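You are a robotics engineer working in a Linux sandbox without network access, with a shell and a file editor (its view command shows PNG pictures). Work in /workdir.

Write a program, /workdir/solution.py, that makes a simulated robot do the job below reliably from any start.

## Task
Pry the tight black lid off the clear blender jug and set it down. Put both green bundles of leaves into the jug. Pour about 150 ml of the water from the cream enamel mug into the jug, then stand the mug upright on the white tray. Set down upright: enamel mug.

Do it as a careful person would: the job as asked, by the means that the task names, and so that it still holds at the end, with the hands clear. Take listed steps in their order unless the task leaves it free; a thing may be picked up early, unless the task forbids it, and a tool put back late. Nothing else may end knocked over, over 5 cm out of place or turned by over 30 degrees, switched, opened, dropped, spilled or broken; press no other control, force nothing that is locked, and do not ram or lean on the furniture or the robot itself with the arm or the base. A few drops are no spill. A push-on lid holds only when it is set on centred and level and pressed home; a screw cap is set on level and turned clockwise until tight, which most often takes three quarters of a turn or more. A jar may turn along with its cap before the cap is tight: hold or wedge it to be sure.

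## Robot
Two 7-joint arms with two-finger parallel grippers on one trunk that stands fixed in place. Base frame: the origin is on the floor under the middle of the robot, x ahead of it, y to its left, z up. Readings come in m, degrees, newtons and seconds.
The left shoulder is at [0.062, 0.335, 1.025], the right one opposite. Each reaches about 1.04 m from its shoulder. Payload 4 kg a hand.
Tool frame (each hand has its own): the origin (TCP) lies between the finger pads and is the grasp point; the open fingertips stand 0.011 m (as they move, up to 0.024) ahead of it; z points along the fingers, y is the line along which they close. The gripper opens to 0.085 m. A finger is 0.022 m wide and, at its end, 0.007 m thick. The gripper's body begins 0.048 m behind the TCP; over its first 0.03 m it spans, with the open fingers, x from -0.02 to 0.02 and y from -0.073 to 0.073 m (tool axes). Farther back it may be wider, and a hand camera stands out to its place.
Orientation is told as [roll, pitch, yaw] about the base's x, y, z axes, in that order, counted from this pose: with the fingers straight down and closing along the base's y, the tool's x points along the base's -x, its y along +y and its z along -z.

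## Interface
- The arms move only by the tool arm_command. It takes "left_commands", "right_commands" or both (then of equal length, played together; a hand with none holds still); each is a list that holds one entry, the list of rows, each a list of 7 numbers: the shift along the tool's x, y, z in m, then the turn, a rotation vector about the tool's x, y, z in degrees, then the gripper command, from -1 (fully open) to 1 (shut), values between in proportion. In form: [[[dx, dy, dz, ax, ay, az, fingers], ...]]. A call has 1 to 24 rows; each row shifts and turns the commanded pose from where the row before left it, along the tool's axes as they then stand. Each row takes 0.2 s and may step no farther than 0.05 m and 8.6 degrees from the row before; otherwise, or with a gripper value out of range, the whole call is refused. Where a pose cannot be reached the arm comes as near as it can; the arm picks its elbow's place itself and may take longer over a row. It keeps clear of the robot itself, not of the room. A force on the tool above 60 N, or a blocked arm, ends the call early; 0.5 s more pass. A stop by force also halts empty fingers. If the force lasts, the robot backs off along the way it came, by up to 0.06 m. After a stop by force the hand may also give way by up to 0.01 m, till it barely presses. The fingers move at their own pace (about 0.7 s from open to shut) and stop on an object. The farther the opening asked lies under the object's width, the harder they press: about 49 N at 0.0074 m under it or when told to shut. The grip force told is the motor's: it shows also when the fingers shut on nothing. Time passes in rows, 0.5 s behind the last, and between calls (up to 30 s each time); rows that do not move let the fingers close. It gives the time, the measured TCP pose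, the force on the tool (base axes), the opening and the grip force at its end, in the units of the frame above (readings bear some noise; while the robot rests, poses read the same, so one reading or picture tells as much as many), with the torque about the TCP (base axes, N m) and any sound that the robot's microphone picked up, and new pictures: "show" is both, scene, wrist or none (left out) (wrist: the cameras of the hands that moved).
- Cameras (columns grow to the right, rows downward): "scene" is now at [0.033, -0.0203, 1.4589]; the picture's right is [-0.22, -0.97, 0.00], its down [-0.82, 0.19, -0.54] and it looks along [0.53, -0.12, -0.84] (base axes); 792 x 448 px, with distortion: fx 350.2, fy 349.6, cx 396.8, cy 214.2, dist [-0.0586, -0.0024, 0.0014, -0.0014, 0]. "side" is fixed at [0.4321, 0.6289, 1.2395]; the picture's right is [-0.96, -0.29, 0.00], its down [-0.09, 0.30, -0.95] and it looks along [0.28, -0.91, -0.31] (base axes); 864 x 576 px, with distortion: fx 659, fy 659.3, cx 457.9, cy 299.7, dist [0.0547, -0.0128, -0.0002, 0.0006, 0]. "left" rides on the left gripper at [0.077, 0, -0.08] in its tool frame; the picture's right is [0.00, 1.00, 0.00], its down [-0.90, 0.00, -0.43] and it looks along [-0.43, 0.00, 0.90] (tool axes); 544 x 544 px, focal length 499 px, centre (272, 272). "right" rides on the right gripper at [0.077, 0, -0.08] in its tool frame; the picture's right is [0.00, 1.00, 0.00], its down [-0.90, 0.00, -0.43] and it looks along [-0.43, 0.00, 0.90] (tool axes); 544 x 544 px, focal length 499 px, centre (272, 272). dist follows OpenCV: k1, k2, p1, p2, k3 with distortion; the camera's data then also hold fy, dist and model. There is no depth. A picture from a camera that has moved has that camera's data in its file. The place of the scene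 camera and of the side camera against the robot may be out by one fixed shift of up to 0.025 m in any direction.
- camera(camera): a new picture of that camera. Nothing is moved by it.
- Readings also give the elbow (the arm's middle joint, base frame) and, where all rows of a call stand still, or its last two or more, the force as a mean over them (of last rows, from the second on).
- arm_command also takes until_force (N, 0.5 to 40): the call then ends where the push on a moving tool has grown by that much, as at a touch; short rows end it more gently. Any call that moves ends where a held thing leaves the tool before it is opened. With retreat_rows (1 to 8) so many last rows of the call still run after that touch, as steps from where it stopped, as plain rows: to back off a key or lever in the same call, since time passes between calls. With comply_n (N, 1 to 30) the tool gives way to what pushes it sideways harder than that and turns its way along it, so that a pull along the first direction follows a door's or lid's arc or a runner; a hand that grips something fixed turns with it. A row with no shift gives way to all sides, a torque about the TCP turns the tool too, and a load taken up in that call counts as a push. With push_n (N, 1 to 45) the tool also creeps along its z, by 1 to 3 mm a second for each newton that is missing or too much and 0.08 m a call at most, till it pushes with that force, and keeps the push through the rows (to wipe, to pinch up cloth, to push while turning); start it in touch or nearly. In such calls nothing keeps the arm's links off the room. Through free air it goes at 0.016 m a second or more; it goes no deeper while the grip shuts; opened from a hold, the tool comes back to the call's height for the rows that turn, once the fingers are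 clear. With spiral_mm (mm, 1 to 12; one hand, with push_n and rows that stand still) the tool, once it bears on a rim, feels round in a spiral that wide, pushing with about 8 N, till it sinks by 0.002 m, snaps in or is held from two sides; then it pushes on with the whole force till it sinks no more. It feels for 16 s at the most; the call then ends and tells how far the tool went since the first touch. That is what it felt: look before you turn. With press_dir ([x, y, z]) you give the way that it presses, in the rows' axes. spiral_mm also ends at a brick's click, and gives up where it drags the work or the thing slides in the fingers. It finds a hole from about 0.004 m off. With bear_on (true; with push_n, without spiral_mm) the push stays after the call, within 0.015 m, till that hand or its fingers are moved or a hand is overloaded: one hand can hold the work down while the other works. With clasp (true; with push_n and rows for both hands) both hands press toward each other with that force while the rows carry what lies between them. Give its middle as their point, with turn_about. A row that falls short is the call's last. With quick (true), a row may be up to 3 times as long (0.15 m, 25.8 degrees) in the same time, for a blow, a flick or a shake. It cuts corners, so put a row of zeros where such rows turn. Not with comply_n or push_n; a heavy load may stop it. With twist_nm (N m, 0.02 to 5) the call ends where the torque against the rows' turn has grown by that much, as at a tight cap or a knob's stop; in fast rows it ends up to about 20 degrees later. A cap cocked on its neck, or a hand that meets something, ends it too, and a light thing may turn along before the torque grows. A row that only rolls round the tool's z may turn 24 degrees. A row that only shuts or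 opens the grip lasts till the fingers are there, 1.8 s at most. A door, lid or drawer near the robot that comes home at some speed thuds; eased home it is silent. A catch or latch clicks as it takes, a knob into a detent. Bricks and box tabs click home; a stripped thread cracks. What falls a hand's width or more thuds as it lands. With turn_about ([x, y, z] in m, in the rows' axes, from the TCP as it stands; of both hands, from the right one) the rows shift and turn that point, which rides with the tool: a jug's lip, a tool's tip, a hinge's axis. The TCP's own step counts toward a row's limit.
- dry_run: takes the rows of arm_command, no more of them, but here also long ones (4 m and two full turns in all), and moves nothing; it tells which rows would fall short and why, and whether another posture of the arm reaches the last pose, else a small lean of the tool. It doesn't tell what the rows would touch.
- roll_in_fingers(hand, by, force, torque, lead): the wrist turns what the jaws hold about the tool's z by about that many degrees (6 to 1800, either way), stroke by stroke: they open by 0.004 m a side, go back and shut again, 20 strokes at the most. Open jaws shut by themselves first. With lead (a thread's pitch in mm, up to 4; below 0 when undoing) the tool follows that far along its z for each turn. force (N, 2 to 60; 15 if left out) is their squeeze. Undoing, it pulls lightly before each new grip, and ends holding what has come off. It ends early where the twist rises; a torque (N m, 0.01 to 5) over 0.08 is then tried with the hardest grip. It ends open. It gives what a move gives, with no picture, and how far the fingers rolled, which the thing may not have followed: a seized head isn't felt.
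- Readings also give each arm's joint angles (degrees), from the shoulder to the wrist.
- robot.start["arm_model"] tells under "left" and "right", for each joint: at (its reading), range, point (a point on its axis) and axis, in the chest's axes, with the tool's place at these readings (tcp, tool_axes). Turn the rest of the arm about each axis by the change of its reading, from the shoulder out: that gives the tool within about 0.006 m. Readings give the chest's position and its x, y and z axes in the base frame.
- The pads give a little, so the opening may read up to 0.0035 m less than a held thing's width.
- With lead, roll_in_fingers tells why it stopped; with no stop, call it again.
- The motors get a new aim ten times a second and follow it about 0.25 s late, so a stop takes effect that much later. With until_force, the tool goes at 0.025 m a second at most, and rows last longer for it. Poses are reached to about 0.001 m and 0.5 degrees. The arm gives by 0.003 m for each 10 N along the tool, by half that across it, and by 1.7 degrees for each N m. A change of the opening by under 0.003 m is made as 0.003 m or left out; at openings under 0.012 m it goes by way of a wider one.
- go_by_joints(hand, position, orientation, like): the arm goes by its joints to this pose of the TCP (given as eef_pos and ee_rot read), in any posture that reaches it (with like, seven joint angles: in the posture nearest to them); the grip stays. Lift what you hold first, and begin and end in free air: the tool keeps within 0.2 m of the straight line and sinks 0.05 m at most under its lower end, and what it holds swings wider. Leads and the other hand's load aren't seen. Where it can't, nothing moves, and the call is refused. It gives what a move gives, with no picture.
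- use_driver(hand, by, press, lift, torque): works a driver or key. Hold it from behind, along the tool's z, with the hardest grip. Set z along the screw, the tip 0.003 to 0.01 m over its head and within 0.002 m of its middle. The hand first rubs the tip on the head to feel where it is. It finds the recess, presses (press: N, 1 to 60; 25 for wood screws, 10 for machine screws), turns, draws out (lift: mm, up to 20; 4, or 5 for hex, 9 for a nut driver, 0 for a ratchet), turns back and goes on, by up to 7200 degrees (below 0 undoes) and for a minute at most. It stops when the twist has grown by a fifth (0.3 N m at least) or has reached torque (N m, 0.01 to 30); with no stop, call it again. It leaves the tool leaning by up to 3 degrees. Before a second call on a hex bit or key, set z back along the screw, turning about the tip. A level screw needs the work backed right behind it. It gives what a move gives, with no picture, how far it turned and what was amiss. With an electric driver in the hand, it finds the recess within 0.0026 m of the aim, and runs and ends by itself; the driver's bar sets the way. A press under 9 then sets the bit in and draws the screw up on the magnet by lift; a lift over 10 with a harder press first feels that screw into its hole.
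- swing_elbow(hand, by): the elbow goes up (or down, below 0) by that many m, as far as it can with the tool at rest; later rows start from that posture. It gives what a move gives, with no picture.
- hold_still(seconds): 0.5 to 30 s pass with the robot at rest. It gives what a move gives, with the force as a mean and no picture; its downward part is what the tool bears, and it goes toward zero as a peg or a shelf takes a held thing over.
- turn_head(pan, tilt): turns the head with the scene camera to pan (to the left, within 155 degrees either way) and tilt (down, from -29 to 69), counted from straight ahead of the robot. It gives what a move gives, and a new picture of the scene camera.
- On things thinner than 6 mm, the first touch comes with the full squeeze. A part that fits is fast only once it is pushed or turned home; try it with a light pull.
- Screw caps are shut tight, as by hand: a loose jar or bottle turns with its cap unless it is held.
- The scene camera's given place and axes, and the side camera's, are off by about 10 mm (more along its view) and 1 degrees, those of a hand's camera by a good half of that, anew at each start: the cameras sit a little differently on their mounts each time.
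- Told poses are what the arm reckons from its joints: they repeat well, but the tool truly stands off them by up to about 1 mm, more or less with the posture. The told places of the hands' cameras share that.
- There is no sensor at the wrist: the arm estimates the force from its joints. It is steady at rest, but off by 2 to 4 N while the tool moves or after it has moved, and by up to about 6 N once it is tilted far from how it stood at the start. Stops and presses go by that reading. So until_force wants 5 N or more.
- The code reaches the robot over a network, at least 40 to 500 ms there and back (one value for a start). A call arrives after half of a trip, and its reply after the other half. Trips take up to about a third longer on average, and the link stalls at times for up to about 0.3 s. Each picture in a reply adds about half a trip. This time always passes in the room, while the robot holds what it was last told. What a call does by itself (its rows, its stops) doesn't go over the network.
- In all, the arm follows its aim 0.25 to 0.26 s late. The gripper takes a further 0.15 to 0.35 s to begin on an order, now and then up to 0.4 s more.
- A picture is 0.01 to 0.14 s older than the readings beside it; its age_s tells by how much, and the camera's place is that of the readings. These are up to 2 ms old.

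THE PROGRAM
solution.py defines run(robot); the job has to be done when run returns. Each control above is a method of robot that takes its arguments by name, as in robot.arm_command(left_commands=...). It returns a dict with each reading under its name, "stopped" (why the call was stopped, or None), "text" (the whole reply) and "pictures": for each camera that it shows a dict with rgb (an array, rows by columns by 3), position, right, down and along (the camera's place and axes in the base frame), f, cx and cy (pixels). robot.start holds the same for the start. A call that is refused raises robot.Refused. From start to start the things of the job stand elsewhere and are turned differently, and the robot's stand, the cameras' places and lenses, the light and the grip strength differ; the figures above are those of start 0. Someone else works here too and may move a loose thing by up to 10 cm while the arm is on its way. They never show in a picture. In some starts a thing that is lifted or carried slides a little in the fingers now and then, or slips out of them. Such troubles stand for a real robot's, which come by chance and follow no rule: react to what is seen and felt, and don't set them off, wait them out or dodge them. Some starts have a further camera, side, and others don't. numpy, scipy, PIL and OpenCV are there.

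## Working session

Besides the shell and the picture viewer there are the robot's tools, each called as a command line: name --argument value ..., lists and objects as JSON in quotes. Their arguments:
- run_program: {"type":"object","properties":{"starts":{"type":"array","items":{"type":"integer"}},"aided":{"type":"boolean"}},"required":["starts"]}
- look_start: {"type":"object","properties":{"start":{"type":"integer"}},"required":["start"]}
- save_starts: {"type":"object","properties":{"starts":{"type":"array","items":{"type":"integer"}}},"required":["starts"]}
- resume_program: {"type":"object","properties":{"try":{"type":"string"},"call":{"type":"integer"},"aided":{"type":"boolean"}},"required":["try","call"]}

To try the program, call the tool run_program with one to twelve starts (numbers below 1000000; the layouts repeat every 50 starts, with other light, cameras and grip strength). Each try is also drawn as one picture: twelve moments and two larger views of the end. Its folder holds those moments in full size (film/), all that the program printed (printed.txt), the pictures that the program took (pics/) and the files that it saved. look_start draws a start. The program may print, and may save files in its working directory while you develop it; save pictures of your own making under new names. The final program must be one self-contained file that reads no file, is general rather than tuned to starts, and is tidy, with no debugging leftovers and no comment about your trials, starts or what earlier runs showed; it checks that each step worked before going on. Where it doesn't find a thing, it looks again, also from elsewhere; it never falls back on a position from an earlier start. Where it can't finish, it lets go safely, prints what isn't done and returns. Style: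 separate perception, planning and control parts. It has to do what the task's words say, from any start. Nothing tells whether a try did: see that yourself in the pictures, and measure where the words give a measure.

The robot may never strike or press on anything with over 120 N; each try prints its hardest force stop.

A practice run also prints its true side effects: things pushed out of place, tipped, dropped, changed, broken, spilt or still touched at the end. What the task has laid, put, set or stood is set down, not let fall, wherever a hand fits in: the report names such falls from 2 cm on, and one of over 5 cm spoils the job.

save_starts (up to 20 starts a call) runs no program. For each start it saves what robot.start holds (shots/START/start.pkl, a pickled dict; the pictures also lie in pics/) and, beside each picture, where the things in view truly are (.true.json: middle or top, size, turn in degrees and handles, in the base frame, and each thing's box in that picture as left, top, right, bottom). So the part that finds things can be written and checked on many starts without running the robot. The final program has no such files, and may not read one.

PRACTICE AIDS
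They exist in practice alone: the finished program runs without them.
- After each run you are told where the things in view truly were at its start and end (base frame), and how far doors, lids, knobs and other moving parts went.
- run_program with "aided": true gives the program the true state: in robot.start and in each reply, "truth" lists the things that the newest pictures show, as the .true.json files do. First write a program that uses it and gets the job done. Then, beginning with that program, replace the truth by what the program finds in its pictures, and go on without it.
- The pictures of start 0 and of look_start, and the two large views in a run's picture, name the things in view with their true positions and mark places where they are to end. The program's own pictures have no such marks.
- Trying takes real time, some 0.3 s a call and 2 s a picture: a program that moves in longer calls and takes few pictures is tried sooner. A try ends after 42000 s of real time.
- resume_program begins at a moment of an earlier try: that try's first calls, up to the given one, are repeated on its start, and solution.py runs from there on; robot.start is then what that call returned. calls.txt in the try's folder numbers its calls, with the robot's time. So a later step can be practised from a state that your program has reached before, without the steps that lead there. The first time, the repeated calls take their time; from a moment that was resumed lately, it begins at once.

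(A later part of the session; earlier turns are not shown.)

```bash
cd /workdir; cat src/a_head.py src/b_geom.py src/c_perc.py
```

```text
"""Pry the lid off a blender jug, put two bundles of leaves in, pour in 150 ml of water
and stand the mug on the tray.

Parts, in order: dimensions, geometry, perception, planning, control, the job.
Lengths are in metres and angles in degrees. A pose is a 4 x 4 matrix in the base frame.
"""
import itertools
from contextlib import suppress
from dataclasses import dataclass, field, replace

import cv2
import numpy as np
from scipy import ndimage
from scipy.optimize import brentq, least_squares
from scipy.spatial import cKDTree
from scipy.spatial.transform import Rotation

# ======================================================================================
# Dimensions
# ======================================================================================


@dataclass(frozen=True)
class Vessel:
    """A round vessel. Its frame is at its foot, with x toward the handle."""
    foot_r: float
    rim_r: float
    height: float
    handle_r: float            # from the axis to the middle of the handle's upright bar
    handle_z: tuple            # heights of the handle's lower and upper bar
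    bar_r: float
    wall: float = 0.003

    @property
    def bars(self):
        low, high = self.handle_z
        corners = np.array([(self.foot_r, 0, low), (self.handle_r, 0, low),
                            (self.handle_r, 0, high), (self.rim_r + 0.008, 0, high)])
        return list(zip(corners, corners[1:]))


JUG = Vessel(0.043, 0.0585, 0.185, 0.093, (0.048, 0.162), 0.0075)
MUG = Vessel(0.038, 0.040, 0.090, 0.063, (0.022, 0.073), 0.005)
JUG_FLOOR = 0.022              # with the blades
MUG_FLOOR = 0.003
WATER_ML = 150.0

LID_R, LID_PLATE, LID_HEIGHT = 0.061, 0.012, 0.036
KNOB_R, KNOB_TOP_R = 0.0195, 0.018
BUNDLE_LENGTH, BUNDLE_R = 0.15, 0.021

COUNTER_Z, COUNTER_DEPTH = 0.76, 0.47
OVEN_FRONT, OVEN_BACK = 0.08, 0.44             # behind the counter's front edge
TRAY_HALF, TRAY_FLOOR_Z, TRAY_RIM_Z = np.array([0.19, 0.12]), 0.764, 0.776
BOX_HALF, BOX_TOP_Z = np.array([0.13, 0.09]), 0.83

FULL_OPENING = 0.085
PAD_CORNERS = ((-0.007, 0.0), (0.009, 0.0))    # (x, z from the tip) of its innermost and top points
PAD_EDGE_X = -0.011
CAMERA_PLACE, CAMERA_DIP = np.array([0.077, 0.0, -0.08]), 25.5
UP = np.array([0.0, 0.0, 1.0])


class Failed(Exception):
    """A step could not be done."""


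class Refused(Failed):
    """The robot did not take a call."""


class NoWay(Failed):
    """An arm has no free way to where it should go."""


class Missing(Failed):
    """A thing was not found."""


class Slipped(Failed):
    """A held thing left the fingers."""


# ======================================================================================
# Geometry
# ======================================================================================

def unit(vector):
    vector = np.asarray(vector, float)
    return vector / np.maximum(np.linalg.norm(vector, axis=-1, keepdims=True), 1e-12)


def wrap(angle):
    return (angle + 180.0) % 360.0 - 180.0


def heading(azimuth, dip=0.0):
    """Unit vector at this azimuth, dipping below the horizon by dip."""
    azimuth, dip = np.radians(azimuth), np.radians(dip)
    return np.array([np.cos(azimuth) * np.cos(dip), np.sin(azimuth) * np.cos(dip), -np.sin(dip)])


def azimuth_of(vector):
    return float(np.degrees(np.arctan2(vector[1], vector[0])))


def at_height(point, z):
    return np.array([point[0], point[1], z])


def distance_2d(a, b):
    return float(np.hypot(a[0] - b[0], a[1] - b[1]))


def turn(axis, angle):
    return Rotation.from_rotvec(unit(axis) * np.radians(angle)).as_matrix()


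def make_pose(position, axes=np.eye(3)):
    pose = np.eye(4)
    pose[:3, :3], pose[:3, 3] = axes, position
    return pose


def standing_pose(foot, yaw):
    return make_pose(foot, turn(UP, yaw))


def tool_axes(azimuth, dip):
    """Fingers along heading(azimuth, dip), closing horizontally, the camera on top."""
    along, closing = heading(azimuth, dip), heading(azimuth - 90)
    return np.column_stack([np.cross(closing, along), closing, along])


def shifted(pose, offset):
    return make_pose(pose[:3, 3] + offset, pose[:3, :3])


def backed_off(pose, distance):
    return shifted(pose, -distance * pose[:3, 2])


def transform(pose, points):
    """Points (n, 3) carried by one pose or by an array of poses."""
    return points @ np.swapaxes(pose[..., :3, :3], -1, -2) + pose[..., None, :3, 3]


def turn_between(a, b):
    """Rotation vectors in radians, in base axes, that take poses a to poses b."""
    change = b[..., :3, :3] @ np.swapaxes(a[..., :3, :3], -1, -2)
    vectors = Rotation.from_matrix(change.reshape(-1, 3, 3)).as_rotvec()
    return vectors.reshape(change.shape[:-1])


def separation(a, b):
    """Distance and angle between poses."""
    return (np.linalg.norm(b[..., :3, 3] - a[..., :3, 3], axis=-1),
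            np.degrees(np.linalg.norm(turn_between(a, b), axis=-1)))


def densify(keys, step, turn_step):
    """Evenly spaced poses along paths given by their key poses (..., keys, 4, 4)."""
    poses = [keys[..., 0, :, :]]
    for index in range(1, keys.shape[-3]):
        a, b = keys[..., index - 1, :, :], keys[..., index, :, :]
        distance, angle = separation(a, b)
        count = int(np.ceil(max(np.max(distance) / step, np.max(angle) / turn_step, 1e-6)))
        rotation = Rotation.from_rotvec(turn_between(a, b).reshape(-1, 3) / count).as_matrix()
        rotation = rotation.reshape(a.shape[:-2] + (3, 3))
        for _ in range(count):
            pose = poses[-1].copy()
            pose[..., :3, :3] = rotation @ pose[..., :3, :3]
            pose[..., :3, 3] += (b[..., :3, 3] - a[..., :3, 3]) / count
            poses.append(pose)
    return np.stack(poses, axis=-3)


# ======================================================================================
# Perception
# ======================================================================================

class View:
    """A picture with its camera; mount_error corrects the camera's told pose."""

    def __init__(self, picture, mount_error=np.eye(4)):
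        self.rgb = cv2.GaussianBlur(np.asarray(picture["rgb"], np.float32), (0, 0), 0.7) + 6
        self.light = np.log(self.rgb.mean(axis=2))
        red, green, blue = np.log(np.moveaxis(self.rgb, 2, 0))
        self.leaf = np.clip(np.minimum(green - blue - 0.3, 2 * (green - red + 0.06)) / 0.15, 0, 1)
        self.wood = np.clip(np.minimum(red - blue - 0.6, 2 * (red - green - 0.08)) / 0.15, 0, 1)
        axes = np.column_stack([picture["right"], picture["down"], picture["along"]])
        self.pose = make_pose(picture["position"], Rotation.from_matrix(axes).as_matrix()) @ mount_error
        self.eye = self.pose[:3, 3]
        self.focal = np.array([picture["f"], picture.get("fy", picture["f"])])
        self.centre = np.array([picture["cx"], picture["cy"]]) - 0.5
        self.radial = np.array(picture.get("dist", [0.0, 0.0])[:2])

    def project(self, points):
        local = (points - self.eye) @ self.pose[:3, :3]
        flat = local[..., :2] / np.maximum(local[..., 2:], 1e-3)
        if self.radial.any():
            square = np.minimum(flat[..., :1] ** 2 + flat[..., 1:] ** 2, 2.2)
            flat = flat * (1 + square * (self.radial[0] + square * self.radial[1]))
        return self.centre + self.focal * flat

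    def sample(self, image, points):
        """The image's values where the points show; NaN outside the picture."""
        pixels = np.clip(self.project(points), -9, 9999).astype(np.float32)
        rows = pixels.reshape(-1, pixels.shape[-2], 2)
        values = [cv2.remap(image, rows[index:index + 30000], None, cv2.INTER_LINEAR,
                            borderMode=cv2.BORDER_CONSTANT, borderValue=(np.nan,) * 4)
                  for index in range(0, len(rows), 30000)]
        return np.concatenate(values).reshape(pixels.shape[:-1] + image.shape[2:])

    def contrast(self, brighter, darker, softness=0.2, image=None):
        """From -1 to 1 for each pair of points: how clearly the first is the brighter."""
        image = self.light if image is None else image
        step = self.sample(image, brighter) - self.sample(image, darker)
        return np.nan_to_num(step / (np.abs(step) + softness))


def grid(*axes):
    return np.stack(np.meshgrid(*axes, indexing="ij"), -1).reshape(-1, len(axes))


def ticks(middle, span, pitch):
    return middle + pitch * np.arange(-round(span / pitch), round(span / pitch) + 1)


def best_of(score, trials):
    """The row of trials that scores highest, and its score."""
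    scores = np.concatenate([score(trials[index:index + 4000]) for index in range(0, len(trials), 4000)])
    return trials[np.argmax(scores)], float(scores.max())


def climb(score, guess, pitches, rounds=4):
    """Refine a guess on ever finer grids."""
    value = 0.0
    for pitch in np.outer(0.5 ** np.arange(rounds), pitches):
        guess, value = best_of(score, grid(*[ticks(g, 3 * p, p) for g, p in zip(guess, pitch)]))
    return guess, value


def circle(radius, z, angles):
    angles = np.radians(angles)
    return np.stack(np.broadcast_arrays(radius * np.cos(angles), radius * np.sin(angles), z), -1)


def laid_out(points, places):
    """Points of a thing at each of the places, given as rows (x, y) or (x, y, yaw)."""
    yaw = np.radians(places[:, 2:]) if places.shape[1] > 2 else 0.0
    x = places[:, :1] + np.cos(yaw) * points[:, 0] - np.sin(yaw) * points[:, 1]
    y = places[:, 1:2] + np.sin(yaw) * points[:, 0] + np.cos(yaw) * points[:, 1]
    return np.stack([x, y, np.broadcast_to(points[:, 2], x.shape)], -1)


def edge_score(view, brighter, darker, softness=0.2, image=None):
    """A score for places of a thing that shows these pairs of brighter and darker points."""
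    return lambda places: view.contrast(laid_out(brighter, places), laid_out(darker, places),
                                        softness, image).mean(axis=-1)


def seen_from(view, score):
    """The score for round things, whose points are given with x away from the camera."""
    def turned(places):
        away = places - view.eye[:2]
        return score(np.column_stack([places, np.degrees(np.arctan2(away[:, 1], away[:, 0]))]))

    return turned


def outline(half, heights, spread):
    """Points round a rectangle that has been grown by spread; the corners are left out."""
    long, short = np.linspace(-0.85, 0.85, 9) * half[0], np.linspace(-0.8, 0.8, 6) * half[1]
    sides = [grid(long, [-half[1] - spread, half[1] + spread], heights),
             grid([-half[0] - spread, half[0] + spread], short, heights)]
    return np.vstack(sides)


def around(near, span, pitch):
    return grid(ticks(near[0], span[0], pitch), ticks(near[1], span[1], pitch))


def fingertip_marks(picture):
    """Innermost column and top row of the two finger pads, seen dark against the floor."""
    gray = cv2.GaussianBlur(np.asarray(picture["rgb"], np.float32).mean(axis=2), (0, 0), 1.0)
    height, width = gray.shape
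    floor = np.median(gray[height * 5 // 8:height * 7 // 8, width * 3 // 8:width * 5 // 8])
    dark = cv2.morphologyEx(np.uint8(gray < 0.5 * floor), cv2.MORPH_OPEN, np.ones((5, 5), np.uint8))
    dark[:height * 9 // 16] = 0
    labels = cv2.connectedComponents(dark)[1]
    marks = []
    for inward, half in ((1, labels[:, :width // 2]), (-1, labels[:, width // 2:])):
        low = half[-40:][half[-40:] > 0]
        if len(low) < 500:
            return None
        rows, columns = np.nonzero(labels == np.bincount(low).argmax())
        inner = np.sort(inward * columns)[-12:].mean() * inward
        marks += [inner + 0.5 * inward, np.sort(rows[np.abs(columns - inner) < 35])[:5].mean() - 0.5]
    return np.array(marks)


def fit_mount_error(shots):
    """How the hand's camera sits off its told pose, from (picture, tool pose, gap) shots.

    The corners of the pads give the shift; the pads' long edges add the tilt."""
    shots = [(View(picture), tool, gap, fingertip_marks(picture)) for picture, tool, gap in shots]
    shots = [shot for shot in shots if shot[3] is not None]
    edges = []

    def as_pose(values):
        return make_pose(values[:3], Rotation.from_rotvec(values[3:], degrees=True).as_matrix())

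    def pixels(view, tool, values, points):
        seen_as = view.pose @ np.linalg.inv(view.pose @ as_pose(values)) @ tool
        return view.project(transform(seen_as, np.array(points)))

    def misses(values):
        errors = [values / [0.004, 0.004, 0.006, 0.6, 0.6, 0.6]]
        for view, tool, gap, marks in shots:
            corners = [(x, side * gap / 2, fingertip_reach(gap) + z)
                       for side in (-1, 1) for x, z in PAD_CORNERS]
            errors.append((pixels(view, tool, values, corners)[range(4), [0, 1, 0, 1]] - marks) / 1.0)
        for view, tool, ends, found in edges:
            a, b = pixels(view, tool, values, ends)
            along = unit(b - a)
            errors.append((found - a) @ [along[1], -along[0]] / 0.6)
        return np.concatenate(errors)

    def fit(values):
        return least_squares(misses, values, x_scale=[0.004] * 3 + [0.6] * 3, loss="soft_l1").x

    values = fit(np.zeros(6))
    for (view, tool, gap, _), side in itertools.product(shots, (-1, 1)):
        ends = [(PAD_EDGE_X, side * gap / 2, fingertip_reach(gap) - back) for back in (0.006, 0.034)]
        gray, found = view.rgb.mean(axis=2), []
        for column, row in np.linspace(*pixels(view, tool, values, ends), 24).round().astype(int):
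            if 0 <= row < gray.shape[0] and 8 <= column < gray.shape[1] - 8:
                rise = np.clip(-side * np.diff(gray[row, column - 8:column + 9]), 0, None) ** 2
                found.append((column - 7.5 + rise @ np.arange(16) / (rise.sum() + 1e-6), row))
        edges.append((view, tool, ends, np.reshape(found, (-1, 2))))
    return as_pose(fit(values))


ALL_ROUND = np.arange(0, 360, 7.5)


def find_counter_front(view):
    """x of the dark counter's front edge, from that edge and the pale wall behind it."""
    def points(spread):
        along = np.arange(-0.45, 0.45, 0.02)
        return np.vstack([grid([-spread], along, [COUNTER_Z]),
                          grid([COUNTER_DEPTH], along, [COUNTER_Z + spread])])

    trials = grid(np.arange(0.35, 0.75, 0.002), [0.0])
    return best_of(edge_score(view, points(0.005), points(-0.005), 0.4), trials)[0][0]


def find_oven_side(view, front):
    """y of the black oven's side, from its foot and its rear edge against the wall."""
    def points(spread):
        return np.vstack([grid([OVEN_BACK], [spread], np.arange(0.80, 1.0, 0.005)),
                          grid(np.arange(OVEN_FRONT + 0.02, OVEN_BACK - 0.05, 0.01), [spread], [COUNTER_Z])])

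    shadows = np.minimum(view.light, np.percentile(view.light, 25))
    edges = [edge_score(view, points(0.005), points(-inside), 0.4, shadows) for inside in (0.005, 0.03)]
    trials = grid([front], np.arange(-0.8, -0.3, 0.002))
    return best_of(lambda places: np.minimum(edges[0](places), edges[1](places)), trials)[0][1]


def find_rectangle(view, image, half, heights, near, span, yaws):
    """(x, y, yaw) of a rectangle that is bright in the image, and how clearly it shows."""
    def score(spread):
        return edge_score(view, outline(half, heights, -spread), outline(half, heights, spread), 0.4, image)

    trials = grid(ticks(near[0], span[0], 0.016), ticks(near[1], span[1], 0.016), yaws)
    guess, _ = best_of(score(0.014), trials)
    guess, _ = climb(score(0.007), guess, [0.005, 0.005, 2], 2)
    return climb(score(0.003), guess, [0.002, 0.002, 0.6], 2)


def find_tray(view, near, span, yaws=np.arange(-90, 90, 6)):
    image = np.minimum(view.light + view.leaf, np.percentile(view.light, 70))
    return find_rectangle(view, image, TRAY_HALF, [TRAY_RIM_Z], near, span, yaws)


def find_box(view, near, span):
    return find_rectangle(view, view.wood, BOX_HALF, [COUNTER_Z, BOX_TOP_Z], near, span, [-6, 0, 6])


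def spot_mug(view, near, span):
    """Roughly where the pale mug stands against the dark counter, and how clearly."""
    def points(spread):
        radius = MUG.rim_r + spread
        return np.vstack([grid([0], [-radius, radius], np.linspace(0.02, 0.08, 5)),
                          circle(radius, MUG.height + spread, np.arange(-60, 61, 20)),
                          circle(radius, -spread, np.arange(120, 241, 20))]) + COUNTER_Z * UP

    return best_of(seen_from(view, edge_score(view, points(-0.007), points(0.007), 0.4)),
                   around(near, span, 0.005))


def rim_marks(vessel, spread):
    """Points on a vessel's pale rim and, in step with them, points inside and outside it."""
    middle, inner, outer = (circle(vessel.rim_r + offset, vessel.height, ALL_ROUND)
                            for offset in (-vessel.wall / 2, -vessel.wall - spread, spread))
    return np.vstack([middle, middle]), np.vstack([inner, outer])


def find_rim(view, vessel, near, span):
    """The foot of a vessel that stands near a point, by its rim, and how clearly that shows."""
    def score(spread):
        return edge_score(view, *(marks + near[2] * UP for marks in rim_marks(vessel, spread)), 0.12)

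    guess, _ = best_of(score(0.003), around(near, span, 0.002))
    guess, clarity = climb(score(0.0015), guess, [0.001, 0.001])
    return at_height(guess, near[2]), clarity


def find_lid(view, near, span):
    """The middle of the lid's underside, by its pale knob, and how clearly that shows.

    The knob has to be brighter than the lid on every side, and the lid evenly dark."""
    angles, far_side, top_z = ALL_ROUND[::3], np.arange(-96, 97, 6), near[2] + LID_HEIGHT
    rings = [circle(0.012, top_z - 0.003, angles),
             circle(0.03, top_z - 0.01 + 0.01 * np.cos(np.radians(angles)), angles),
             circle(0.047, top_z - 0.02 + 0.005 * np.cos(np.radians(angles)), angles)]

    def rim(spread):
        return edge_score(view, circle(KNOB_TOP_R - spread, top_z, far_side),
                          circle(KNOB_TOP_R + spread, top_z, far_side), 0.3)

    def blob(places):
        knob, inner, outer = (laid_out(ring, places) for ring in rings)
        weakest = np.sort(view.contrast(knob, inner, 0.3), axis=-1)[:, :5].mean(axis=-1)
        uneven = np.abs(view.contrast(inner, outer, 0.5)).mean(axis=-1)
        return np.minimum(weakest, rim(0.005)(places)) - uneven

    guess, clarity = best_of(seen_from(view, blob), around(near, span, 0.004))
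    for spread in (0.004, 0.0015):
        guess, _ = climb(seen_from(view, rim(spread)), guess, [spread / 2] * 2, 3)
    return at_height(guess, near[2]), clarity


def find_handle(vessel, sightings):
    """The azimuth of a pale handle, from (view, foot) pairs, and its lead over any other."""
    azimuths, total = np.arange(360.0), 0
    for (view, foot), bar in itertools.product(sightings, vessel.bars[1:]):
        line = laid_out(np.linspace(*bar, 10)[1:-1] + foot[2] * UP, grid([foot[0]], [foot[1]], azimuths))
        across = np.cross(unit(line[:, -1:] - line[:, :1]), unit(line - view.eye))
        sides = [np.mean([view.contrast(line + inner * side, line + outer * side)
                          for inner, outer in ((0, 1.5), (0.6, 1.4))], axis=0)
                 for side in (vessel.bar_r * unit(across), -vessel.bar_r * unit(across))]
        total += (np.clip(np.minimum(*sides), 0, 1) * np.linalg.norm(across, axis=-1)).mean(axis=1)
    total = ndimage.gaussian_filter1d(total, 1.5, mode="wrap")
    best = azimuths[np.argmax(total)]
    return wrap(best), total.max() - total[np.abs(wrap(azimuths - best)) > 15].max()


def find_bundles(view, near, span, jug, pitch=0.003):
    """(x, y, yaw) of each bundle that lies near a point and at its height, outside the jug."""
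    xs, ys, z = ticks(near[0], span[0], pitch), ticks(near[1], span[1], pitch), near[2]
    spots = grid(xs, ys, [z]).reshape(len(xs), len(ys), 3)
    green = np.nan_to_num(view.sample(view.leaf, spots)) > 0.5
    for height in np.linspace(0.03, JUG.height + 0.03, 7):
        offsets = np.cross(jug[:3, 3] + height * UP - view.eye, unit(spots - view.eye))
        green &= np.linalg.norm(offsets, axis=-1) > JUG.rim_r
    core = spots[ndimage.distance_transform_edt(green) * pitch > 0.012]
    along = np.linspace(-0.05, 0.05, 7)

    def points(spread):
        end = BUNDLE_LENGTH / 2 + spread
        return np.vstack([grid(along, [-BUNDLE_R - spread, BUNDLE_R + spread], [z]),
                          grid([-end, end], [-0.006, 0, 0.006], [z])])

    def score(places):
        edges = sum(edge_score(view, points(-spread), points(spread), 0.5, view.leaf)(places)
                    for spread in (0.003, 0.006, 0.01)) / 2
        return edges * np.nan_to_num(view.sample(view.leaf, laid_out(grid(along, [0], [z]), places))).mean(-1)

    found = []
    while len(core) * pitch ** 2 > 0.0006 and len(found) < 2:
        yaws, places = np.arange(-90, 90, 8), core[::1 + len(core) // 600, :2]
        trials = np.column_stack([np.repeat(places, len(yaws), axis=0), np.tile(yaws, len(places))])
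        place, clarity = climb(score, best_of(score, trials)[0], [0.002, 0.002, 2], 2)
        if clarity < 0.3:
            break
        found.append(place)
        ends = laid_out(grid([-0.06, 0.06], [0], [z]), place[None])[0]
        core = core[Rod(*ends, BUNDLE_R + 0.008).distance(core) > 0]
    return found


def find_leaves(views, jug):
    """Points in the jug's upper half and over it that look green in every view."""
    points = grid(ticks(0, 0.06, 0.004), ticks(0, 0.06, 0.004), ticks(JUG.height + 0.02, 0.1, 0.004))
    points = points[np.hypot(points[:, 0], points[:, 1]) < JUG.rim_r]
    green = [view.sample(view.leaf, transform(jug, points)) > 0.5 for view in views]
    return points[np.all(green, axis=0)]


def fit_held_mug(view, expected):
    """The pose of the mug right under the hand's camera, by its rim, and how clearly it shows."""
    def poses(changes):
        moved = np.tile(np.eye(4), (len(changes), 1, 1))
        tilts = np.column_stack([changes[:, 3:], np.zeros(len(changes))])
        moved[:, :3, :3] = Rotation.from_rotvec(tilts, degrees=True).as_matrix()
        moved[:, :3, 3] = changes[:, :3] + MUG.height * (UP - moved[:, :3, 2])
        return expected @ moved

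    def score(spread):
        marks = rim_marks(MUG, spread)
        return lambda changes: view.contrast(*(transform(poses(changes), points) for points in marks),
                                             0.12).mean(axis=-1)

    change, _ = best_of(score(0.002), grid(*[ticks(0, 0.008, 0.002)] * 2, ticks(0, 0.016, 0.002),
                                           *[ticks(0, 8, 4)] * 2))
    for spread, pitch in ((0.001, 0.001), (0.0005, 0.0004)):
        change, clarity = climb(score(spread), change, [pitch] * 3 + [pitch * 1500] * 2, 1)
    return poses(change[None])[0], clarity


def find_water(view, mug):
    """Millilitres in the mug, by the bluish water's edge on the far wall, and its clarity."""
    depths = np.arange(MUG_FLOOR, MUG.height - 0.004, 0.0002)
    far_side = azimuth_of(mug[:3, 3] - view.eye) + np.arange(-60, 61, 2)
    middles = transform(mug, depths[:, None] * UP)
    wall = middles[:, None] + circle(MUG.rim_r - MUG.wall, 0, far_side)
    blueness = view.sample(np.log(view.rgb[..., 2] / view.rgb[..., 0]), wall)
    step = -ndimage.gaussian_filter1d(np.nan_to_num(blueness), 3, axis=0, order=1) * 7.5
    step = np.nanmedian(np.where(np.isnan(blueness), np.nan, step), axis=1)
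    depth = depths[np.nanargmax(step)] - MUG_FLOOR
    return 1e6 * np.pi * (MUG.rim_r - MUG.wall) ** 2 * depth, np.nanmax(step)
```

```bash
cd /workdir; cat src/d_plan.py src/e_task.py
```

```text
# ======================================================================================
# Planning: solids, the arm's model and path search
# ======================================================================================

@dataclass
class Box:
    pose: np.ndarray
    half: np.ndarray

    @classmethod
    def between(cls, low, high):
        low, high = np.array(low), np.array(high)
        return cls(make_pose((low + high) / 2), (high - low) / 2)

    def distance(self, points):
        excess = np.abs((points - self.pose[:3, 3]) @ self.pose[:3, :3]) - self.half
        outside = np.maximum(excess, 0)
        deepest = np.maximum(np.maximum(excess[:, 0], excess[:, 1]), excess[:, 2])
        return np.sqrt(np.einsum("ij,ij->i", outside, outside)) + np.minimum(deepest, 0)


@dataclass
class Rod:
    start: np.ndarray
    end: np.ndarray
    radius: float

    def distance(self, points):
        span = np.subtract(self.end, self.start)
        offset = points - self.start
        offset = offset - np.clip(offset @ span / (span @ span), 0, 1)[:, None] * span
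        return np.sqrt(np.einsum("ij,ij->i", offset, offset)) - self.radius


@dataclass
class Lathe:
    """A wall round an upright axis; its profile is a rod in (radius, height)."""
    axis: np.ndarray
    profile: Rod

    def distance(self, points):
        radius = np.hypot(points[:, 0] - self.axis[0], points[:, 1] - self.axis[1])
        return self.profile.distance(np.column_stack([radius, points[:, 2]]))


class Cloud:
    def __init__(self, points, radius):
        self.tree, self.radius = cKDTree(points), radius

    def distance(self, points):
        return np.minimum(self.tree.query(points, distance_upper_bound=0.1)[0], 0.1) - self.radius


def clearance(centres, radii, solids):
    """Least distance from sets of balls (..., balls, 3) to the solids."""
    points = centres.reshape(-1, 3)
    nearest = np.full(len(points), 1.0)
    for solid in solids:
        np.minimum(nearest, solid.distance(points), out=nearest)
    return (nearest.reshape(centres.shape[:-1]) - radii).min(axis=-1)


def clearance_along(paths, balls, solids):
    """Least clearance of balls that ride along paths (..., poses, 4, 4)."""
    return clearance(transform(paths, balls[:, :3]), balls[:, 3], solids).min(axis=-1)


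def fingertip_reach(opening):
    """How far the fingertips stand ahead of the TCP; they swing forward as they close."""
    return np.sqrt(0.0572 ** 2 - (0.0376 - (FULL_OPENING - opening) / 2) ** 2) - 0.0321


def hand_balls(opening):
    """Balls (x, y, z, radius) in the tool frame that cover gripper, camera and wrist."""
    tip, pad = fingertip_reach(opening), opening / 2
    finger = [(0.007, pad + 0.004, tip - 0.004, 0.0045), (0.006, pad + 0.005, tip - 0.014, 0.0055),
              (0.005, pad + 0.0075, tip - 0.026, 0.0075), (0.004, pad + 0.012, tip - 0.039, 0.0115),
              (0.005, pad + 0.021, tip - 0.051, 0.012), (0.004, pad / 2 + 0.036, -0.056, 0.015),
              (0.0, 0.052, -0.078, 0.02), (0.0, 0.02, -0.072, 0.021)]
    balls = {(x * a, y * b, z, r) for x, y, z, r in finger for a in (1, -1) for b in (1, -1)}
    body = [(0, 0, -0.105, 0.041), (0, 0, -0.14, 0.046), (0, 0, -0.18, 0.052),
            (0, 0, -0.225, 0.054), (0, 0, -0.268, 0.058), (0, 0, -0.309, 0.068),
            (0.083, 0, -0.093, 0.025), (0.055, 0, -0.11, 0.018),
            (0.055, 0.025, -0.165, 0.028), (0.055, -0.025, -0.165, 0.028)]
    return np.array(sorted(balls) + body)


def carried(balls, pose):
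    """Balls of a thing, restated in the frame in which the thing has this pose."""
    return np.column_stack([transform(pose, balls[:, :3]), balls[:, 3]])


class Arm:
    """Kinematics of one arm. All methods take whole arrays of postures or poses."""

    SWIVELS = np.radians([-75, -50, -25, 0, 25, 50, 75])
    LINK_RADIUS = 0.066
    HAND = 0.309               # from the wrist to the TCP
    WRIST_REACH = 0.732
    LEVER = 0.3                # metres that count as much as one radian

    def __init__(self, model, chest):
        self.low, self.high = np.array(model["range"], float).T
        self.points, self.axes = np.array(model["point"]) + chest, unit(model["axis"])
        axes = Rotation.from_matrix(np.transpose(model["tool_axes"])).as_matrix()
        self.tool = make_pose(np.array(model["tcp"]) + chest, axes)
        self.points, self.axes, self.tool = self.forward(-np.array(model["at"], float))
        self.shoulder = self.points[1]

    def forward(self, joints):
        """A point on each joint's axis, the axes, and the tool's pose."""
        angles = np.radians(joints)[..., None, None]
        frame = np.broadcast_to(np.eye(4), joints.shape[:-1] + (4, 4))
        points, axes = [], []
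        for index, (point, axis) in enumerate(zip(self.points, self.axes)):
            points.append(frame[..., :3, :3] @ point + frame[..., :3, 3])
            axes.append(frame[..., :3, :3] @ axis)
            twist = np.zeros((4, 4))
            twist[:3, :3] = np.cross(np.eye(3), axis)
            twist[:3, 3] = np.cross(point, axis)
            angle = angles[..., index, :, :]
            frame = frame @ (np.eye(4) + np.sin(angle) * twist + (1 - np.cos(angle)) * (twist @ twist))
        return np.stack(points, -2), np.stack(axes, -2), frame @ self.tool

    def postures(self, poses):
        """Rough postures (poses, choices, 7) with various elbow places and both wrist bends."""
        upper, fore, hand = np.diff([*self.points[[1, 3, 5], 2], self.tool[2, 3]])
        reach = (poses[:, :3, 3] - hand * poses[:, :3, 2] - self.shoulder)[:, None]
        length = np.clip(np.linalg.norm(reach, axis=-1, keepdims=True), 0.15, upper + fore - 1e-4)
        line = unit(reach)
        aside = unit(np.cross(UP, line))
        outward = (np.cos(self.SWIVELS)[:, None] * np.cross(line, aside)
                   + np.sin(self.SWIVELS)[:, None] * aside)
        lift = np.arccos((upper ** 2 + length ** 2 - fore ** 2) / (2 * upper * length))
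        bend = np.arccos((length ** 2 - upper ** 2 - fore ** 2) / (2 * upper * fore))
        hinge = np.cross(outward, line)

        def link_axes(angle):
            along = np.cos(angle) * line + np.sin(angle) * outward
            return np.stack([np.cross(hinge, along), hinge, along], -1)

        def ball_joint(axes):
            return np.degrees(np.stack([np.arctan2(axes[..., 1, 2], axes[..., 0, 2]),
                                        np.arccos(np.clip(axes[..., 2, 2], -1, 1)),
                                        np.arctan2(axes[..., 2, 1], -axes[..., 2, 0])], -1))

        def mirrored(angles):
            return wrap(angles * [1, -1, 1] + [180, 0, 180])

        shoulder = ball_joint(link_axes(lift))
        shoulder = np.where(np.abs(shoulder[..., 2:]) > 120, mirrored(shoulder), shoulder)
        elbow = np.broadcast_to(np.degrees(bend), shoulder[..., :1].shape)
        wrist = ball_joint(np.swapaxes(link_axes(lift - bend), -1, -2)
                           @ poses[:, None, :3, :3] @ self.tool[:3, :3].T)
        branches = [np.concatenate([shoulder, elbow, angles], -1) for angles in (wrist, mirrored(wrist))]
        return np.concatenate(branches, 1) * np.round(self.axes[:, 1] + self.axes[:, 2])

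    def converge(self, joints, poses, rounds):
        """Least joint motion toward the poses, as the robot makes it; also what is left."""
        for _ in range(rounds):
            points, axes, tool = self.forward(joints)
            error = np.concatenate([poses[..., :3, 3] - tool[..., :3, 3],
                                    self.LEVER * turn_between(tool, poses)], -1)
            columns = np.concatenate([np.cross(axes, tool[..., None, :3, 3] - points),
                                      self.LEVER * axes], -1)
            gram = np.swapaxes(columns, -1, -2) @ columns + 1e-5 * np.eye(6)
            change = (columns @ np.linalg.solve(gram, error[..., None]))[..., 0]
            joints = joints + np.clip(np.degrees(change), -25, 25)
        return joints, np.linalg.norm(error, axis=-1)

    def track(self, joints, paths):
        """Postures along the paths (n, steps, 4, 4), and the worst miss on each."""
        postures, miss = [], 0
        for index in range(paths.shape[1]):
            joints, error = self.converge(joints, paths[:, index], 2 if index else 4)
            postures.append(joints)
            miss = np.maximum(miss, error)
        return np.stack(postures, 1), miss

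    def slack(self, joints):
        """Degrees to the nearest joint limit; the elbow also has to stay bent."""
        room = np.minimum(joints - self.low, self.high - joints).min(axis=-1)
        return np.minimum(room, joints[..., 3] - 10)

    def strain(self, joints):
        """How far postures are from the easy ones, with the elbow up and ahead."""
        return (((joints[..., 2] / 150) ** 2 + (joints[..., 4] / 250) ** 2)
                + np.clip(10 - joints[..., 1], 0, None) / 60)

    def link_clearance(self, points, solids):
        shares = np.array([0.25, 0.5, 0.75, 1.0])[:, None]
        shoulder, elbow, wrist = (points[..., None, index, :] for index in (1, 3, 5))
        centres = np.concatenate([shoulder + shares[1:] * (elbow - shoulder),
                                  elbow + shares[:3] * (wrist - elbow)], -2)
        return clearance(centres, self.LINK_RADIUS, solids)

    def solids(self, joints, opening):
        """This arm as an obstacle to the other."""
        points, _, tool = self.forward(joints)
        tip, pad = fingertip_reach(opening), opening / 2
        rods = [((0, 0, -0.309), (0, 0, -0.105), 0.055), ((0, -0.05, -0.07), (0, 0.05, -0.07), 0.025),
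                ((0.08, 0, -0.09), (0.05, 0, -0.165), 0.035),
                ((0, pad, tip - 0.012), (0, pad + 0.015, -0.04), 0.016),
                ((0, -pad, tip - 0.012), (0, -pad - 0.015, -0.04), 0.016)]
        return ([Rod(points[1], points[3], 0.07), Rod(points[3], points[5], 0.07)]
                + [Rod(*transform(tool, np.array([a, b])), radius) for a, b, radius in rods])


@dataclass
class Option:
    """One way to do a step: the tool's key poses, how little it is liked, and its details."""
    keys: list
    cost: float = 0.0
    detail: object = None


@dataclass
class Plan:
    """An option that the arm can follow, from the posture first to the posture last."""
    keys: list
    cost: float
    detail: object
    first: np.ndarray
    last: np.ndarray


def first(plans):
    return next(iter(plans), None)


def shortfall(value, wanted):
    return np.clip(1 - value / wanted, 0, None)


def search(arm, joints, options, balls, solids, from_here=False):
    """Yield the options that can be followed without a collision, as plans, good ones first.

    Each option begins in a posture of its own, or with from_here in the given one."""
    def within_reach(option):
        wrists = np.array([key[:3, 3] - Arm.HAND * key[:3, 2] for key in option.keys[from_here:]])
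        return np.linalg.norm(wrists - arm.shoulder, axis=-1).max() < Arm.WRIST_REACH

    options = sorted(filter(within_reach, options), key=lambda option: option.cost)
    for index in range(0, len(options), 100):
        yield from try_options(arm, joints, options[index:index + 100], balls, solids, from_here)


def try_options(arm, joints, options, balls, solids, from_here):
    paths = densify(np.array([option.keys for option in options]), 0.025, 8)
    room = clearance_along(paths, balls, solids)
    cost = np.array([option.cost for option in options]) + shortfall(room, 0.015)
    free = np.flatnonzero(room > 0)
    if not len(free):
        return []
    starts = np.tile(joints, (len(free), 1, 1)) if from_here else arm.postures(paths[free, 0])
    owner, starts = np.repeat(free, starts.shape[1]), starts.reshape(-1, 7)
    cost = cost[owner] + np.abs(starts - joints).mean(axis=1) / 150 + arm.strain(starts)
    trial = np.flatnonzero(arm.slack(starts) > (-90 if from_here else 6))
    trial = trial[np.argsort(cost[trial] + 1.5 * shortfall(arm.slack(starts[trial]), 30) ** 2)[:500]]
    if not len(trial):
        return []

    postures, miss = arm.track(starts[trial], paths[owner[trial]])
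    slack = arm.slack(postures)[:, from_here:].min(axis=1)
    room = arm.link_clearance(arm.forward(postures)[0], solids).min(axis=1)
    total = cost[trial] + 1.5 * shortfall(slack, 30) ** 2 + 1.5 * shortfall(room, 0.06) ** 2
    plans = {}
    for index in np.argsort(total):
        if miss[index] < 0.008 and slack[index] > 4 and room[index] > 0:
            option = options[owner[trial[index]]]
            plans.setdefault(id(option), Plan(option.keys, total[index], option.detail,
                                              postures[index, 0], postures[index, -1]))
    return list(plans.values())


def find_route(arm, start, goal, balls, solids, random):
    """Postures that lead from start to goal in free air, by way of two others; or None."""
    shares = np.linspace(0, 1, 13)[1:, None]
    best = np.linspace(start, goal, 4)[None]
    for spread in (0, 15, 35, 20, 10, 5):
        routes = np.repeat(best, 80 if spread else 1, axis=0)
        noise = random.normal(0, spread, (len(routes) - 1, 3, 7))
        routes[1:, 1:3] += noise[:, :1] * 0.8 + noise[:, 1:] * 0.6
        routes[:, 1:3] = np.clip(routes[:, 1:3], arm.low + 6, arm.high - 6)
        legs = np.diff(routes, axis=1)
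        postures = (routes[:, :3, None] + shares * legs[:, :, None]).reshape(len(routes), -1, 7)
        points, _, tools = arm.forward(postures)
        room = np.minimum(clearance(transform(tools, balls[:, :3]), balls[:, 3], solids),
                          arm.link_clearance(points, solids))
        travel = np.linalg.norm(np.diff(tools[..., :3, 3], axis=1), axis=-1)
        cost = (30 * (shortfall(room[:, 1:], 0.05) ** 2 * (travel + 0.003)).sum(axis=1)
                + travel.sum(axis=1) + np.linalg.norm(legs, axis=-1).sum(axis=1) / 300
                + 100 * np.clip(-room.min(axis=1), 0, None))
        index = np.argmin(cost)
        best, room = routes[index][None], room[index]
        if not spread and room.min() > min(0.035, room[0] - 0.002, room[-1] - 0.002):
            return [start, goal]
    return list(best[0]) if room.min() > min(0.005, room[0] - 0.001, room[-1] - 0.001) else None



# ======================================================================================
# Planning: the world's model, grips and paths
# ======================================================================================

BODY = [Box.between([-0.25, -0.5, 0], [0.25, 0.5, 0.77]),
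        Rod(np.array([-0.03, 0, 0.7]), np.array([-0.03, 0, 1.5]), 0.09)]
KNOB_OPENING, HANDLE_OPENING, BUNDLE_OPENING, RIM_OPENING = 0.062, 0.042, 0.055, 0.02
BUNDLE_GRIP = 0.024            # from the bundle's middle to the grip
LIP_PAST_AXIS = 0.018          # so that what runs back along the mug's wall drips into the jug too
STEEPEST_POUR = 85.0


def handle_solids(vessel, pose):
    return [Rod(*transform(pose, np.array(bar)), vessel.bar_r) for bar in vessel.bars]
< truncated lines 317-432 >
...+ 0.25))
        return spots[((inside > radius + 0.025) | (inside < -radius - 0.012)) & ~cords]

    def room_for(self, balls, poses, *without):
        """Clearance of a thing at each of the poses from all but what it stands on."""
        return clearance_along(poses[:, None], balls, self.solids("counter", "tray", *without))


def grip_at(point, axes, width, depth):
    """The tool's pose that has the point between its pads, depth behind the fingertips."""
    return make_pose(point - (fingertip_reach(width) - depth) * axes[:, 2], axes)


def approach(grips, distance):
    """Options that come along the fingers to each of the grips."""
    return [replace(grip, keys=[backed_off(grip.keys[0], distance), *grip.keys]) for grip in grips]


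def look_options(target, distances, dips, azimuth=None):
    """Poses that put the target in the middle of the hand's picture; the first values are best."""
    options = []
    for distance, dip, toward in itertools.product(distances, dips, range(-90, 91, 15)):
        axes = tool_axes(toward, dip - CAMERA_DIP + 4)
        eye = target - distance * heading(toward, dip)
        cost = abs(dip - dips[0]) / 30 + 5 * abs(distance - distances[0])
        options.append(Option([make_pose(eye - axes @ CAMERA_PLACE, axes)],
                              cost + (0 if azimuth is None else abs(toward - azimuth) / 60)))
    return options


def knob_grips(lid):
    grips = []
    for azimuth, dip in itertools.product(range(-120, 121, 15), (62, 75, 88, 50, 40)):
        depth = (0.015 - 0.011 * np.cos(np.radians(dip))) / np.sin(np.radians(dip))
        pose = grip_at(lid[:3, 3] + (LID_PLATE + 0.018) * UP, tool_axes(azimuth, dip), 2 * KNOB_R, depth)
        grips.append(Option([pose], max(62 - dip, 0) / 40))
    return grips


def lid_lifts(lid):
    """Take the lid by its knob and raise it."""
    return [replace(grip, keys=[*grip.keys, shifted(grip.keys[1], 0.05 * UP)])
            for grip in approach(knob_grips(lid), 0.07)]


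def handle_grips(jug):
    grips, inward = [], azimuth_of(jug[:3, 0]) + 180
    for swing, dip, z in itertools.product(range(-90, 91, 15), (20, 35, 10), (0.09, 0.11)):
        bar = transform(jug, np.array([(JUG.handle_r, 0, z)]))[0]
        pose = grip_at(bar, tool_axes(inward + swing, dip), 2 * JUG.bar_r, 0.015)
        grips.append(Option([pose], (swing / 90) ** 2 + abs(dip - 20) / 50 + 5 * (z - 0.09)))
    return grips


def rim_grips(jug):
    """Pinches on the jug's wall from above, leaning as the wall does."""
    grips, lean = [], np.degrees(np.arctan2(JUG.rim_r - JUG.foot_r, JUG.height))
    for azimuth, side, dip in itertools.product(range(-135, 136, 15), (-90, 90), (85, 70, 58, 46)):
        outward = heading(azimuth + side)
        axes = turn(np.cross(UP, outward), lean) @ tool_axes(azimuth, dip)
        point = jug[:3, 3] + (JUG.rim_r - 0.002) * outward + (JUG.height - 0.008) * UP
        grips.append(Option([grip_at(point, axes, JUG.wall, 0.012)], (85 - dip) / 80))
    return grips


def mug_grips(mug):
    """Grips across the mug's body, as deep as the palm allows, reached from the side."""
    grips = []
    for azimuth, dip in itertools.product(range(-120, 91, 8), (15, 30, 45, 60, 75)):
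        under_rim = (0.0485 - MUG.rim_r * np.cos(np.radians(dip))) / np.sin(np.radians(dip))
        pose = grip_at(mug[:3, 3] + (MUG.height - under_rim) * UP, tool_axes(azimuth, dip), 0.079, 0.010)
        for slope in {dip, 15}:
            hover = shifted(pose, -0.085 * heading(azimuth, slope))
            grips.append(Option([hover, pose], (dip - 15) / 60 + (slope - 15) / 100))
    return grips


def bundle_grips(bundle):
    """Grips across a bundle, a little off its middle, with the camera on either side.

    Each option's detail is the bundle's pose in the tool's frame, with x to its longer end."""
    grips, fingertips = [], hand_balls(2 * BUNDLE_R)
    fingertips = fingertips[fingertips[:, 2] > 0]
    for end, flip, roll, dip in itertools.product((0, 180), (0, 180), (0, -10, 10, -20, 20, -30, 30),
                                                  (60, 45, 75, 90, 33)):
        azimuth = azimuth_of(bundle[:3, 0]) + end
        rolled = turn(heading(azimuth), roll)
        pose = grip_at(bundle[:3, 3] - BUNDLE_GRIP * heading(azimuth),
                       rolled @ tool_axes(azimuth, dip) @ turn(UP, flip), 2 * BUNDLE_R, 0.017)
        lowest = (transform(pose, fingertips[:, :3])[:, 2] - fingertips[:, 3]).min()
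        too_low = max(bundle[2, 3] - BUNDLE_R + 0.003 - lowest, 0)
        pose = shifted(pose, too_low / rolled[2, 2] * rolled[:, 2])
        held = np.linalg.inv(pose) @ make_pose(bundle[:3, 3], rolled @ turn(UP, azimuth))
        hover = shifted(backed_off(pose, 0.045), 0.05 * rolled[:, 2])
        grips.append(Option([hover, pose], (roll / 20) ** 2 + abs(dip - 52) / 60, held))
    return grips


def fitting_grips(world, bundle):
    """Those grips whose fingers miss the other bundle; the detail is (bundle, held pose)."""
    grips = bundle_grips(bundle)
    room = clearance_along(densify(np.array([grip.keys for grip in grips]), 0.012, 8),
                           hand_balls(BUNDLE_OPENING),
                           [bundle_solid(pose) for pose in world.bundles if pose is not bundle])
    return [Option(grip.keys, grip.cost + 0.7 * shortfall(gap, 0.006), (bundle, grip.detail))
            for grip, gap in zip(grips, room) if gap > -0.006]


def free_side(world):
    """The direction from the jug's axis to where the leaves in it leave the most room."""
    azimuths, depths = np.arange(0, 360, 10), np.linspace(0, 0.06, 4)
    spots = circle(0.025, JUG.height - depths[:, None], azimuths)
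    room = cKDTree(world.leaves).query(spots)[0].sum(axis=0)
    return world.jug[:3, :3] @ heading(azimuths[np.argmax(room)])


def insertion_options(world, held):
    """Ways to lower a held bundle into the jug, longer end first.

    It is leant on the wall: the first on the far one, the second across from the first."""
    options, side = [], free_side(world) if len(world.leaves) else None
    for azimuth, top_z in itertools.product(range(-120, 121, 15), np.arange(0.01, 0.11, 0.008)):
        outward, entry = (heading(azimuth), 0.008) if side is None else (side, 0.02)
        hanging = np.column_stack([-UP, heading(azimuth - 90), -heading(azimuth)])
        mouth = make_pose(world.jug[:3, 3] + JUG.height * UP, turn(np.cross(UP, outward), 3) @ hanging)
        above = shifted(mouth, entry * outward + (BUNDLE_LENGTH / 2 + 0.02) * UP)
        deep = shifted(mouth, 0.022 * outward + (top_z - BUNDLE_LENGTH / 2) * UP)
        options.append(Option([pose @ np.linalg.inv(held) for pose in (above, deep)], 25 * top_z))
    return options


def jug_paths(world, target):
    """Low ways for the jug to a target, as (cost, key poses), that keep clear of the rest.

    A thing that the jug all but touches at either end may be passed as closely as that."""
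    source, solids = world.jug, world.solids("jug", "counter", "tray")
    change = wrap(azimuth_of(target[:3, 0]) - azimuth_of(source[:3, 0]))
    grace = [max(0.002 - clearance_along(np.array([source, target]), JUG_BALLS, [solid]), 0)
             for solid in solids]
    paths = []
    for lift, share, aside in itertools.product((0.008, 0.024, 0.06), (0.5, 0, 1), (0, 0.05)):
        z = max(source[2, 3], target[2, 3]) + lift
        middle = at_height(source[:3, 3] + target[:3, 3], 2 * z) / 2 + [0, aside, 0]
        keys = [make_pose(at_height(source[:3, 3], z), source[:3, :3]),
                make_pose(middle, turn(UP, share * change) @ source[:3, :3]),
                make_pose(at_height(target[:3, 3], z), target[:3, :3])]
        way = densify(np.array(keys), 0.015, 8)
        room = min(clearance_along(way, JUG_BALLS, world.parts()["tray"]) - 0.003,
                   *(clearance_along(way, JUG_BALLS, [solid]) + extra for solid, extra in zip(solids, grace)))
        if room > 0:
            paths.append((10 * lift + 6 * aside + shortfall(room, 0.01) + 0.1 * (share != 0.5),
                          [source, *keys, target]))
    return sorted(paths, key=lambda path: path[0])[:2]


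def carry_options(world, grips, opening, target):
    """Take the jug by one of the grips, carry it to the target, and draw back."""
    grips = approach(grips, 0.07)
    room = clearance_along(densify(np.array([grip.keys for grip in grips]), 0.008, 8), hand_balls(opening),
                           world.solids("jug wall", "jug inside", "jug lid"))
    options = []
    for (cost, path), index in itertools.product(jug_paths(world, target), np.flatnonzero(room > 0)):
        hover, grip = grips[index].keys
        keys = [pose @ np.linalg.inv(world.jug) @ grip for pose in path]
        options.append(Option([hover, *keys, backed_off(keys[-1], 0.07)],
                              cost + grips[index].cost + 2 * shortfall(room[index], 0.01), target))
    return options


def near_home(home):
    """Poses that count as the jug's own place, the nearest first."""
    return [make_pose(home[:3, 3] + offset, turn(UP, change) @ home[:3, :3])
            for offset in ([0, 0.004, 0], [-0.008, 0.015, 0]) for change in (0, -15, 15)]


def work_places(world, shoulder):
    """Poses for the jug within easy reach of this shoulder, the likeliest first."""
    here, yaw = world.jug[:3, 3], azimuth_of(world.jug[:3, 0])
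    places = []
    for spot, change in itertools.product([here, *world.level_spots(JUG.foot_r)[::2]], range(-120, 121, 20)):
        reach, travel = distance_2d(spot, shoulder), distance_2d(spot, here)
        facing = wrap(yaw + change - azimuth_of(shoulder - spot))
        if reach < 0.9 and abs(facing) < 110 and travel < 0.45:
            places.append((8 * max(reach - 0.78, 0) + (facing / 75) ** 2 + (change / 110) ** 2 + 2 * travel
                           + 0.8 * (spot[2] > here[2]) + 0.7 * bool(travel or change),
                           standing_pose(spot, yaw + change)))
    poses = np.array([pose for _, pose in places]).reshape(-1, 4, 4)
    room = world.room_for(JUG_BALLS, poses, "jug")
    cost = np.array([cost for cost, _ in places]) + shortfall(room, 0.05)
    chosen = []
    for index in np.argsort(cost):
        apart = (distance + angle / 700 for distance, angle in (separation(poses[index], pose) for pose in chosen))
        if (room[index] > 0.01 or np.allclose(poses[index], world.jug)) and all(gap > 0.04 for gap in apart):
            chosen.append(poses[index])
            yield poses[index]


def placing_options(start, held, places, carry_z, turns):
    """Carry a thing upright to just over one of the places, given as (cost, point).

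    The last key is where the hand draws back to."""
    thing, options = start @ held, []
    raised = make_pose(at_height(thing[:3, 3], max(thing[2, 3], carry_z)), thing[:3, :3])
    for (cost, point), change in itertools.product(places, turns):
        over = standing_pose(at_height(point, raised[2, 3]), azimuth_of(thing[:3, 0]) + change)
        low = make_pose(point + 0.012 * UP, over[:3, :3])
        keys = [pose @ np.linalg.inv(held) for pose in (raised, over, low)]
        options.append(Option([start, *keys, backed_off(keys[-1], 0.07)], cost + abs(change) / 150, point))
    return options


def off_the_way(world, home, spots):
    """How far spots are from the ground that the jug covers, now and on its way home."""
    return Rod(world.jug[:3, 3], home[:3, 3] + 1e-6, JUG.rim_r).distance(spots)


def lid_places(world, home):
    """Free spots for the lid, out of the jug's way, and off the tray if possible."""
    spots = world.level_spots(LID_R - 0.01)
    room = world.room_for(LID_BALLS, np.array([make_pose(spot) for spot in spots]), "lid")
    way = off_the_way(world, home, spots) - LID_R
    cost = (shortfall(room, 0.04) + 2 * shortfall(way, 0.05) + 2 * (spots[:, 2] > COUNTER_Z)
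            + 2 * np.linalg.norm(spots - world.jug[:3, 3], axis=1)
            + 3 * np.clip(spots[:, 1] - world.jug[1, 3], 0, 1))
    return [(cost[index], spots[index]) for index in np.argsort(cost) if min(room[index], way[index]) > 0.008]


def lies_well(world, home):
    """Whether the lid lies on one of the free spots."""
    return any(np.linalg.norm(spot - world.lid[:3, 3]) < 0.012 for _, spot in lid_places(world, home))


def mug_places(world, home):
    """Spots on the tray: well inside it, well over the counter and out of the jug's way first."""
    spots = world.level_spots(MUG.rim_r)
    spots = spots[spots[:, 2] > COUNTER_Z]
    cost = (2 * shortfall(world.inside_tray(spots), 0.1) + 2 * shortfall(spots[:, 0] - world.front, 0.14)
            + 3 * shortfall(off_the_way(world, home, spots), 0.16) + 0.5 * np.abs(spots[:, 1] - 0.3))
    return list(zip(cost, spots))


def water_kept(tilt):
    """Millilitres that the mug can hold at this tilt."""
    radius = MUG.rim_r - MUG.wall
    from_lip = (np.arange(200) + 0.5) * radius / 100
    depth = np.clip(MUG.height - MUG_FLOOR - from_lip * np.tan(np.radians(tilt)), 0, None)
    return 1e6 * np.sum(depth * 2 * np.sqrt(from_lip * (2 * radius - from_lip))) * radius / 100


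def tilt_keeping(millilitres):
    millilitres = np.clip(millilitres, water_kept(STEEPEST_POUR), water_kept(0))
    return brentq(lambda tilt: water_kept(tilt) - millilitres, 0, STEEPEST_POUR)


@dataclass
class Pour:
    """Tipping the mug toward an azimuth, with its lip kept close over a point of the jug's mouth."""
    point: np.ndarray
    azimuth: float
    mug_yaw: float
    held: np.ndarray

    def tool_pose(self, tilt):
        toward = heading(self.azimuth)
        tipping = turn(np.cross(UP, toward), tilt)
        drop = min(MUG.height * np.cos(np.radians(tilt)), 0.04 / np.tan(np.radians(max(tilt, 1))))
        foot = self.point + drop * UP - tipping @ (MUG.rim_r * toward + MUG.height * UP)
        return make_pose(foot, tipping @ turn(UP, self.mug_yaw)) @ np.linalg.inv(self.held)


def pour_options(jug, start, held, tilt):
    """Carry the mug from the tool's pose start to over the jug and tip it by tilt.

    It is best tipped away from the fingers, since they lead water astray."""
    mug, options = start @ held, []
    pointing = azimuth_of(np.cross(UP, start[:3, 1]))
    handle = azimuth_of(mug[:3, 0]) - pointing
    for azimuth, lip, height in itertools.product(range(-105, 31, 15), (0, 25, -25, 45, -45, 65, -65, 90, -90),
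                                                  (0.004, 0.012, 0.02, 0.032, 0.045, 0.06)):
        aim = LIP_PAST_AXIS * heading(azimuth + lip) + 0.01 * (lip / 90) ** 2 * heading(azimuth)
        pour = Pour(jug[:3, 3] + aim + (JUG.height + height) * UP, azimuth + lip, azimuth + handle, held)
        keys = [pour.tool_pose(angle) for angle in (0, 25, 50, max(tilt, 51))]
        raised = make_pose(at_height(start[:3, 3], max(start[2, 3], keys[0][2, 3])), start[:3, :3])
        if abs(wrap(lip - handle)) > 50:
            options.append(Option([start, raised, *keys], 30 * height + (lip / 90) ** 2, pour))
    return options
```

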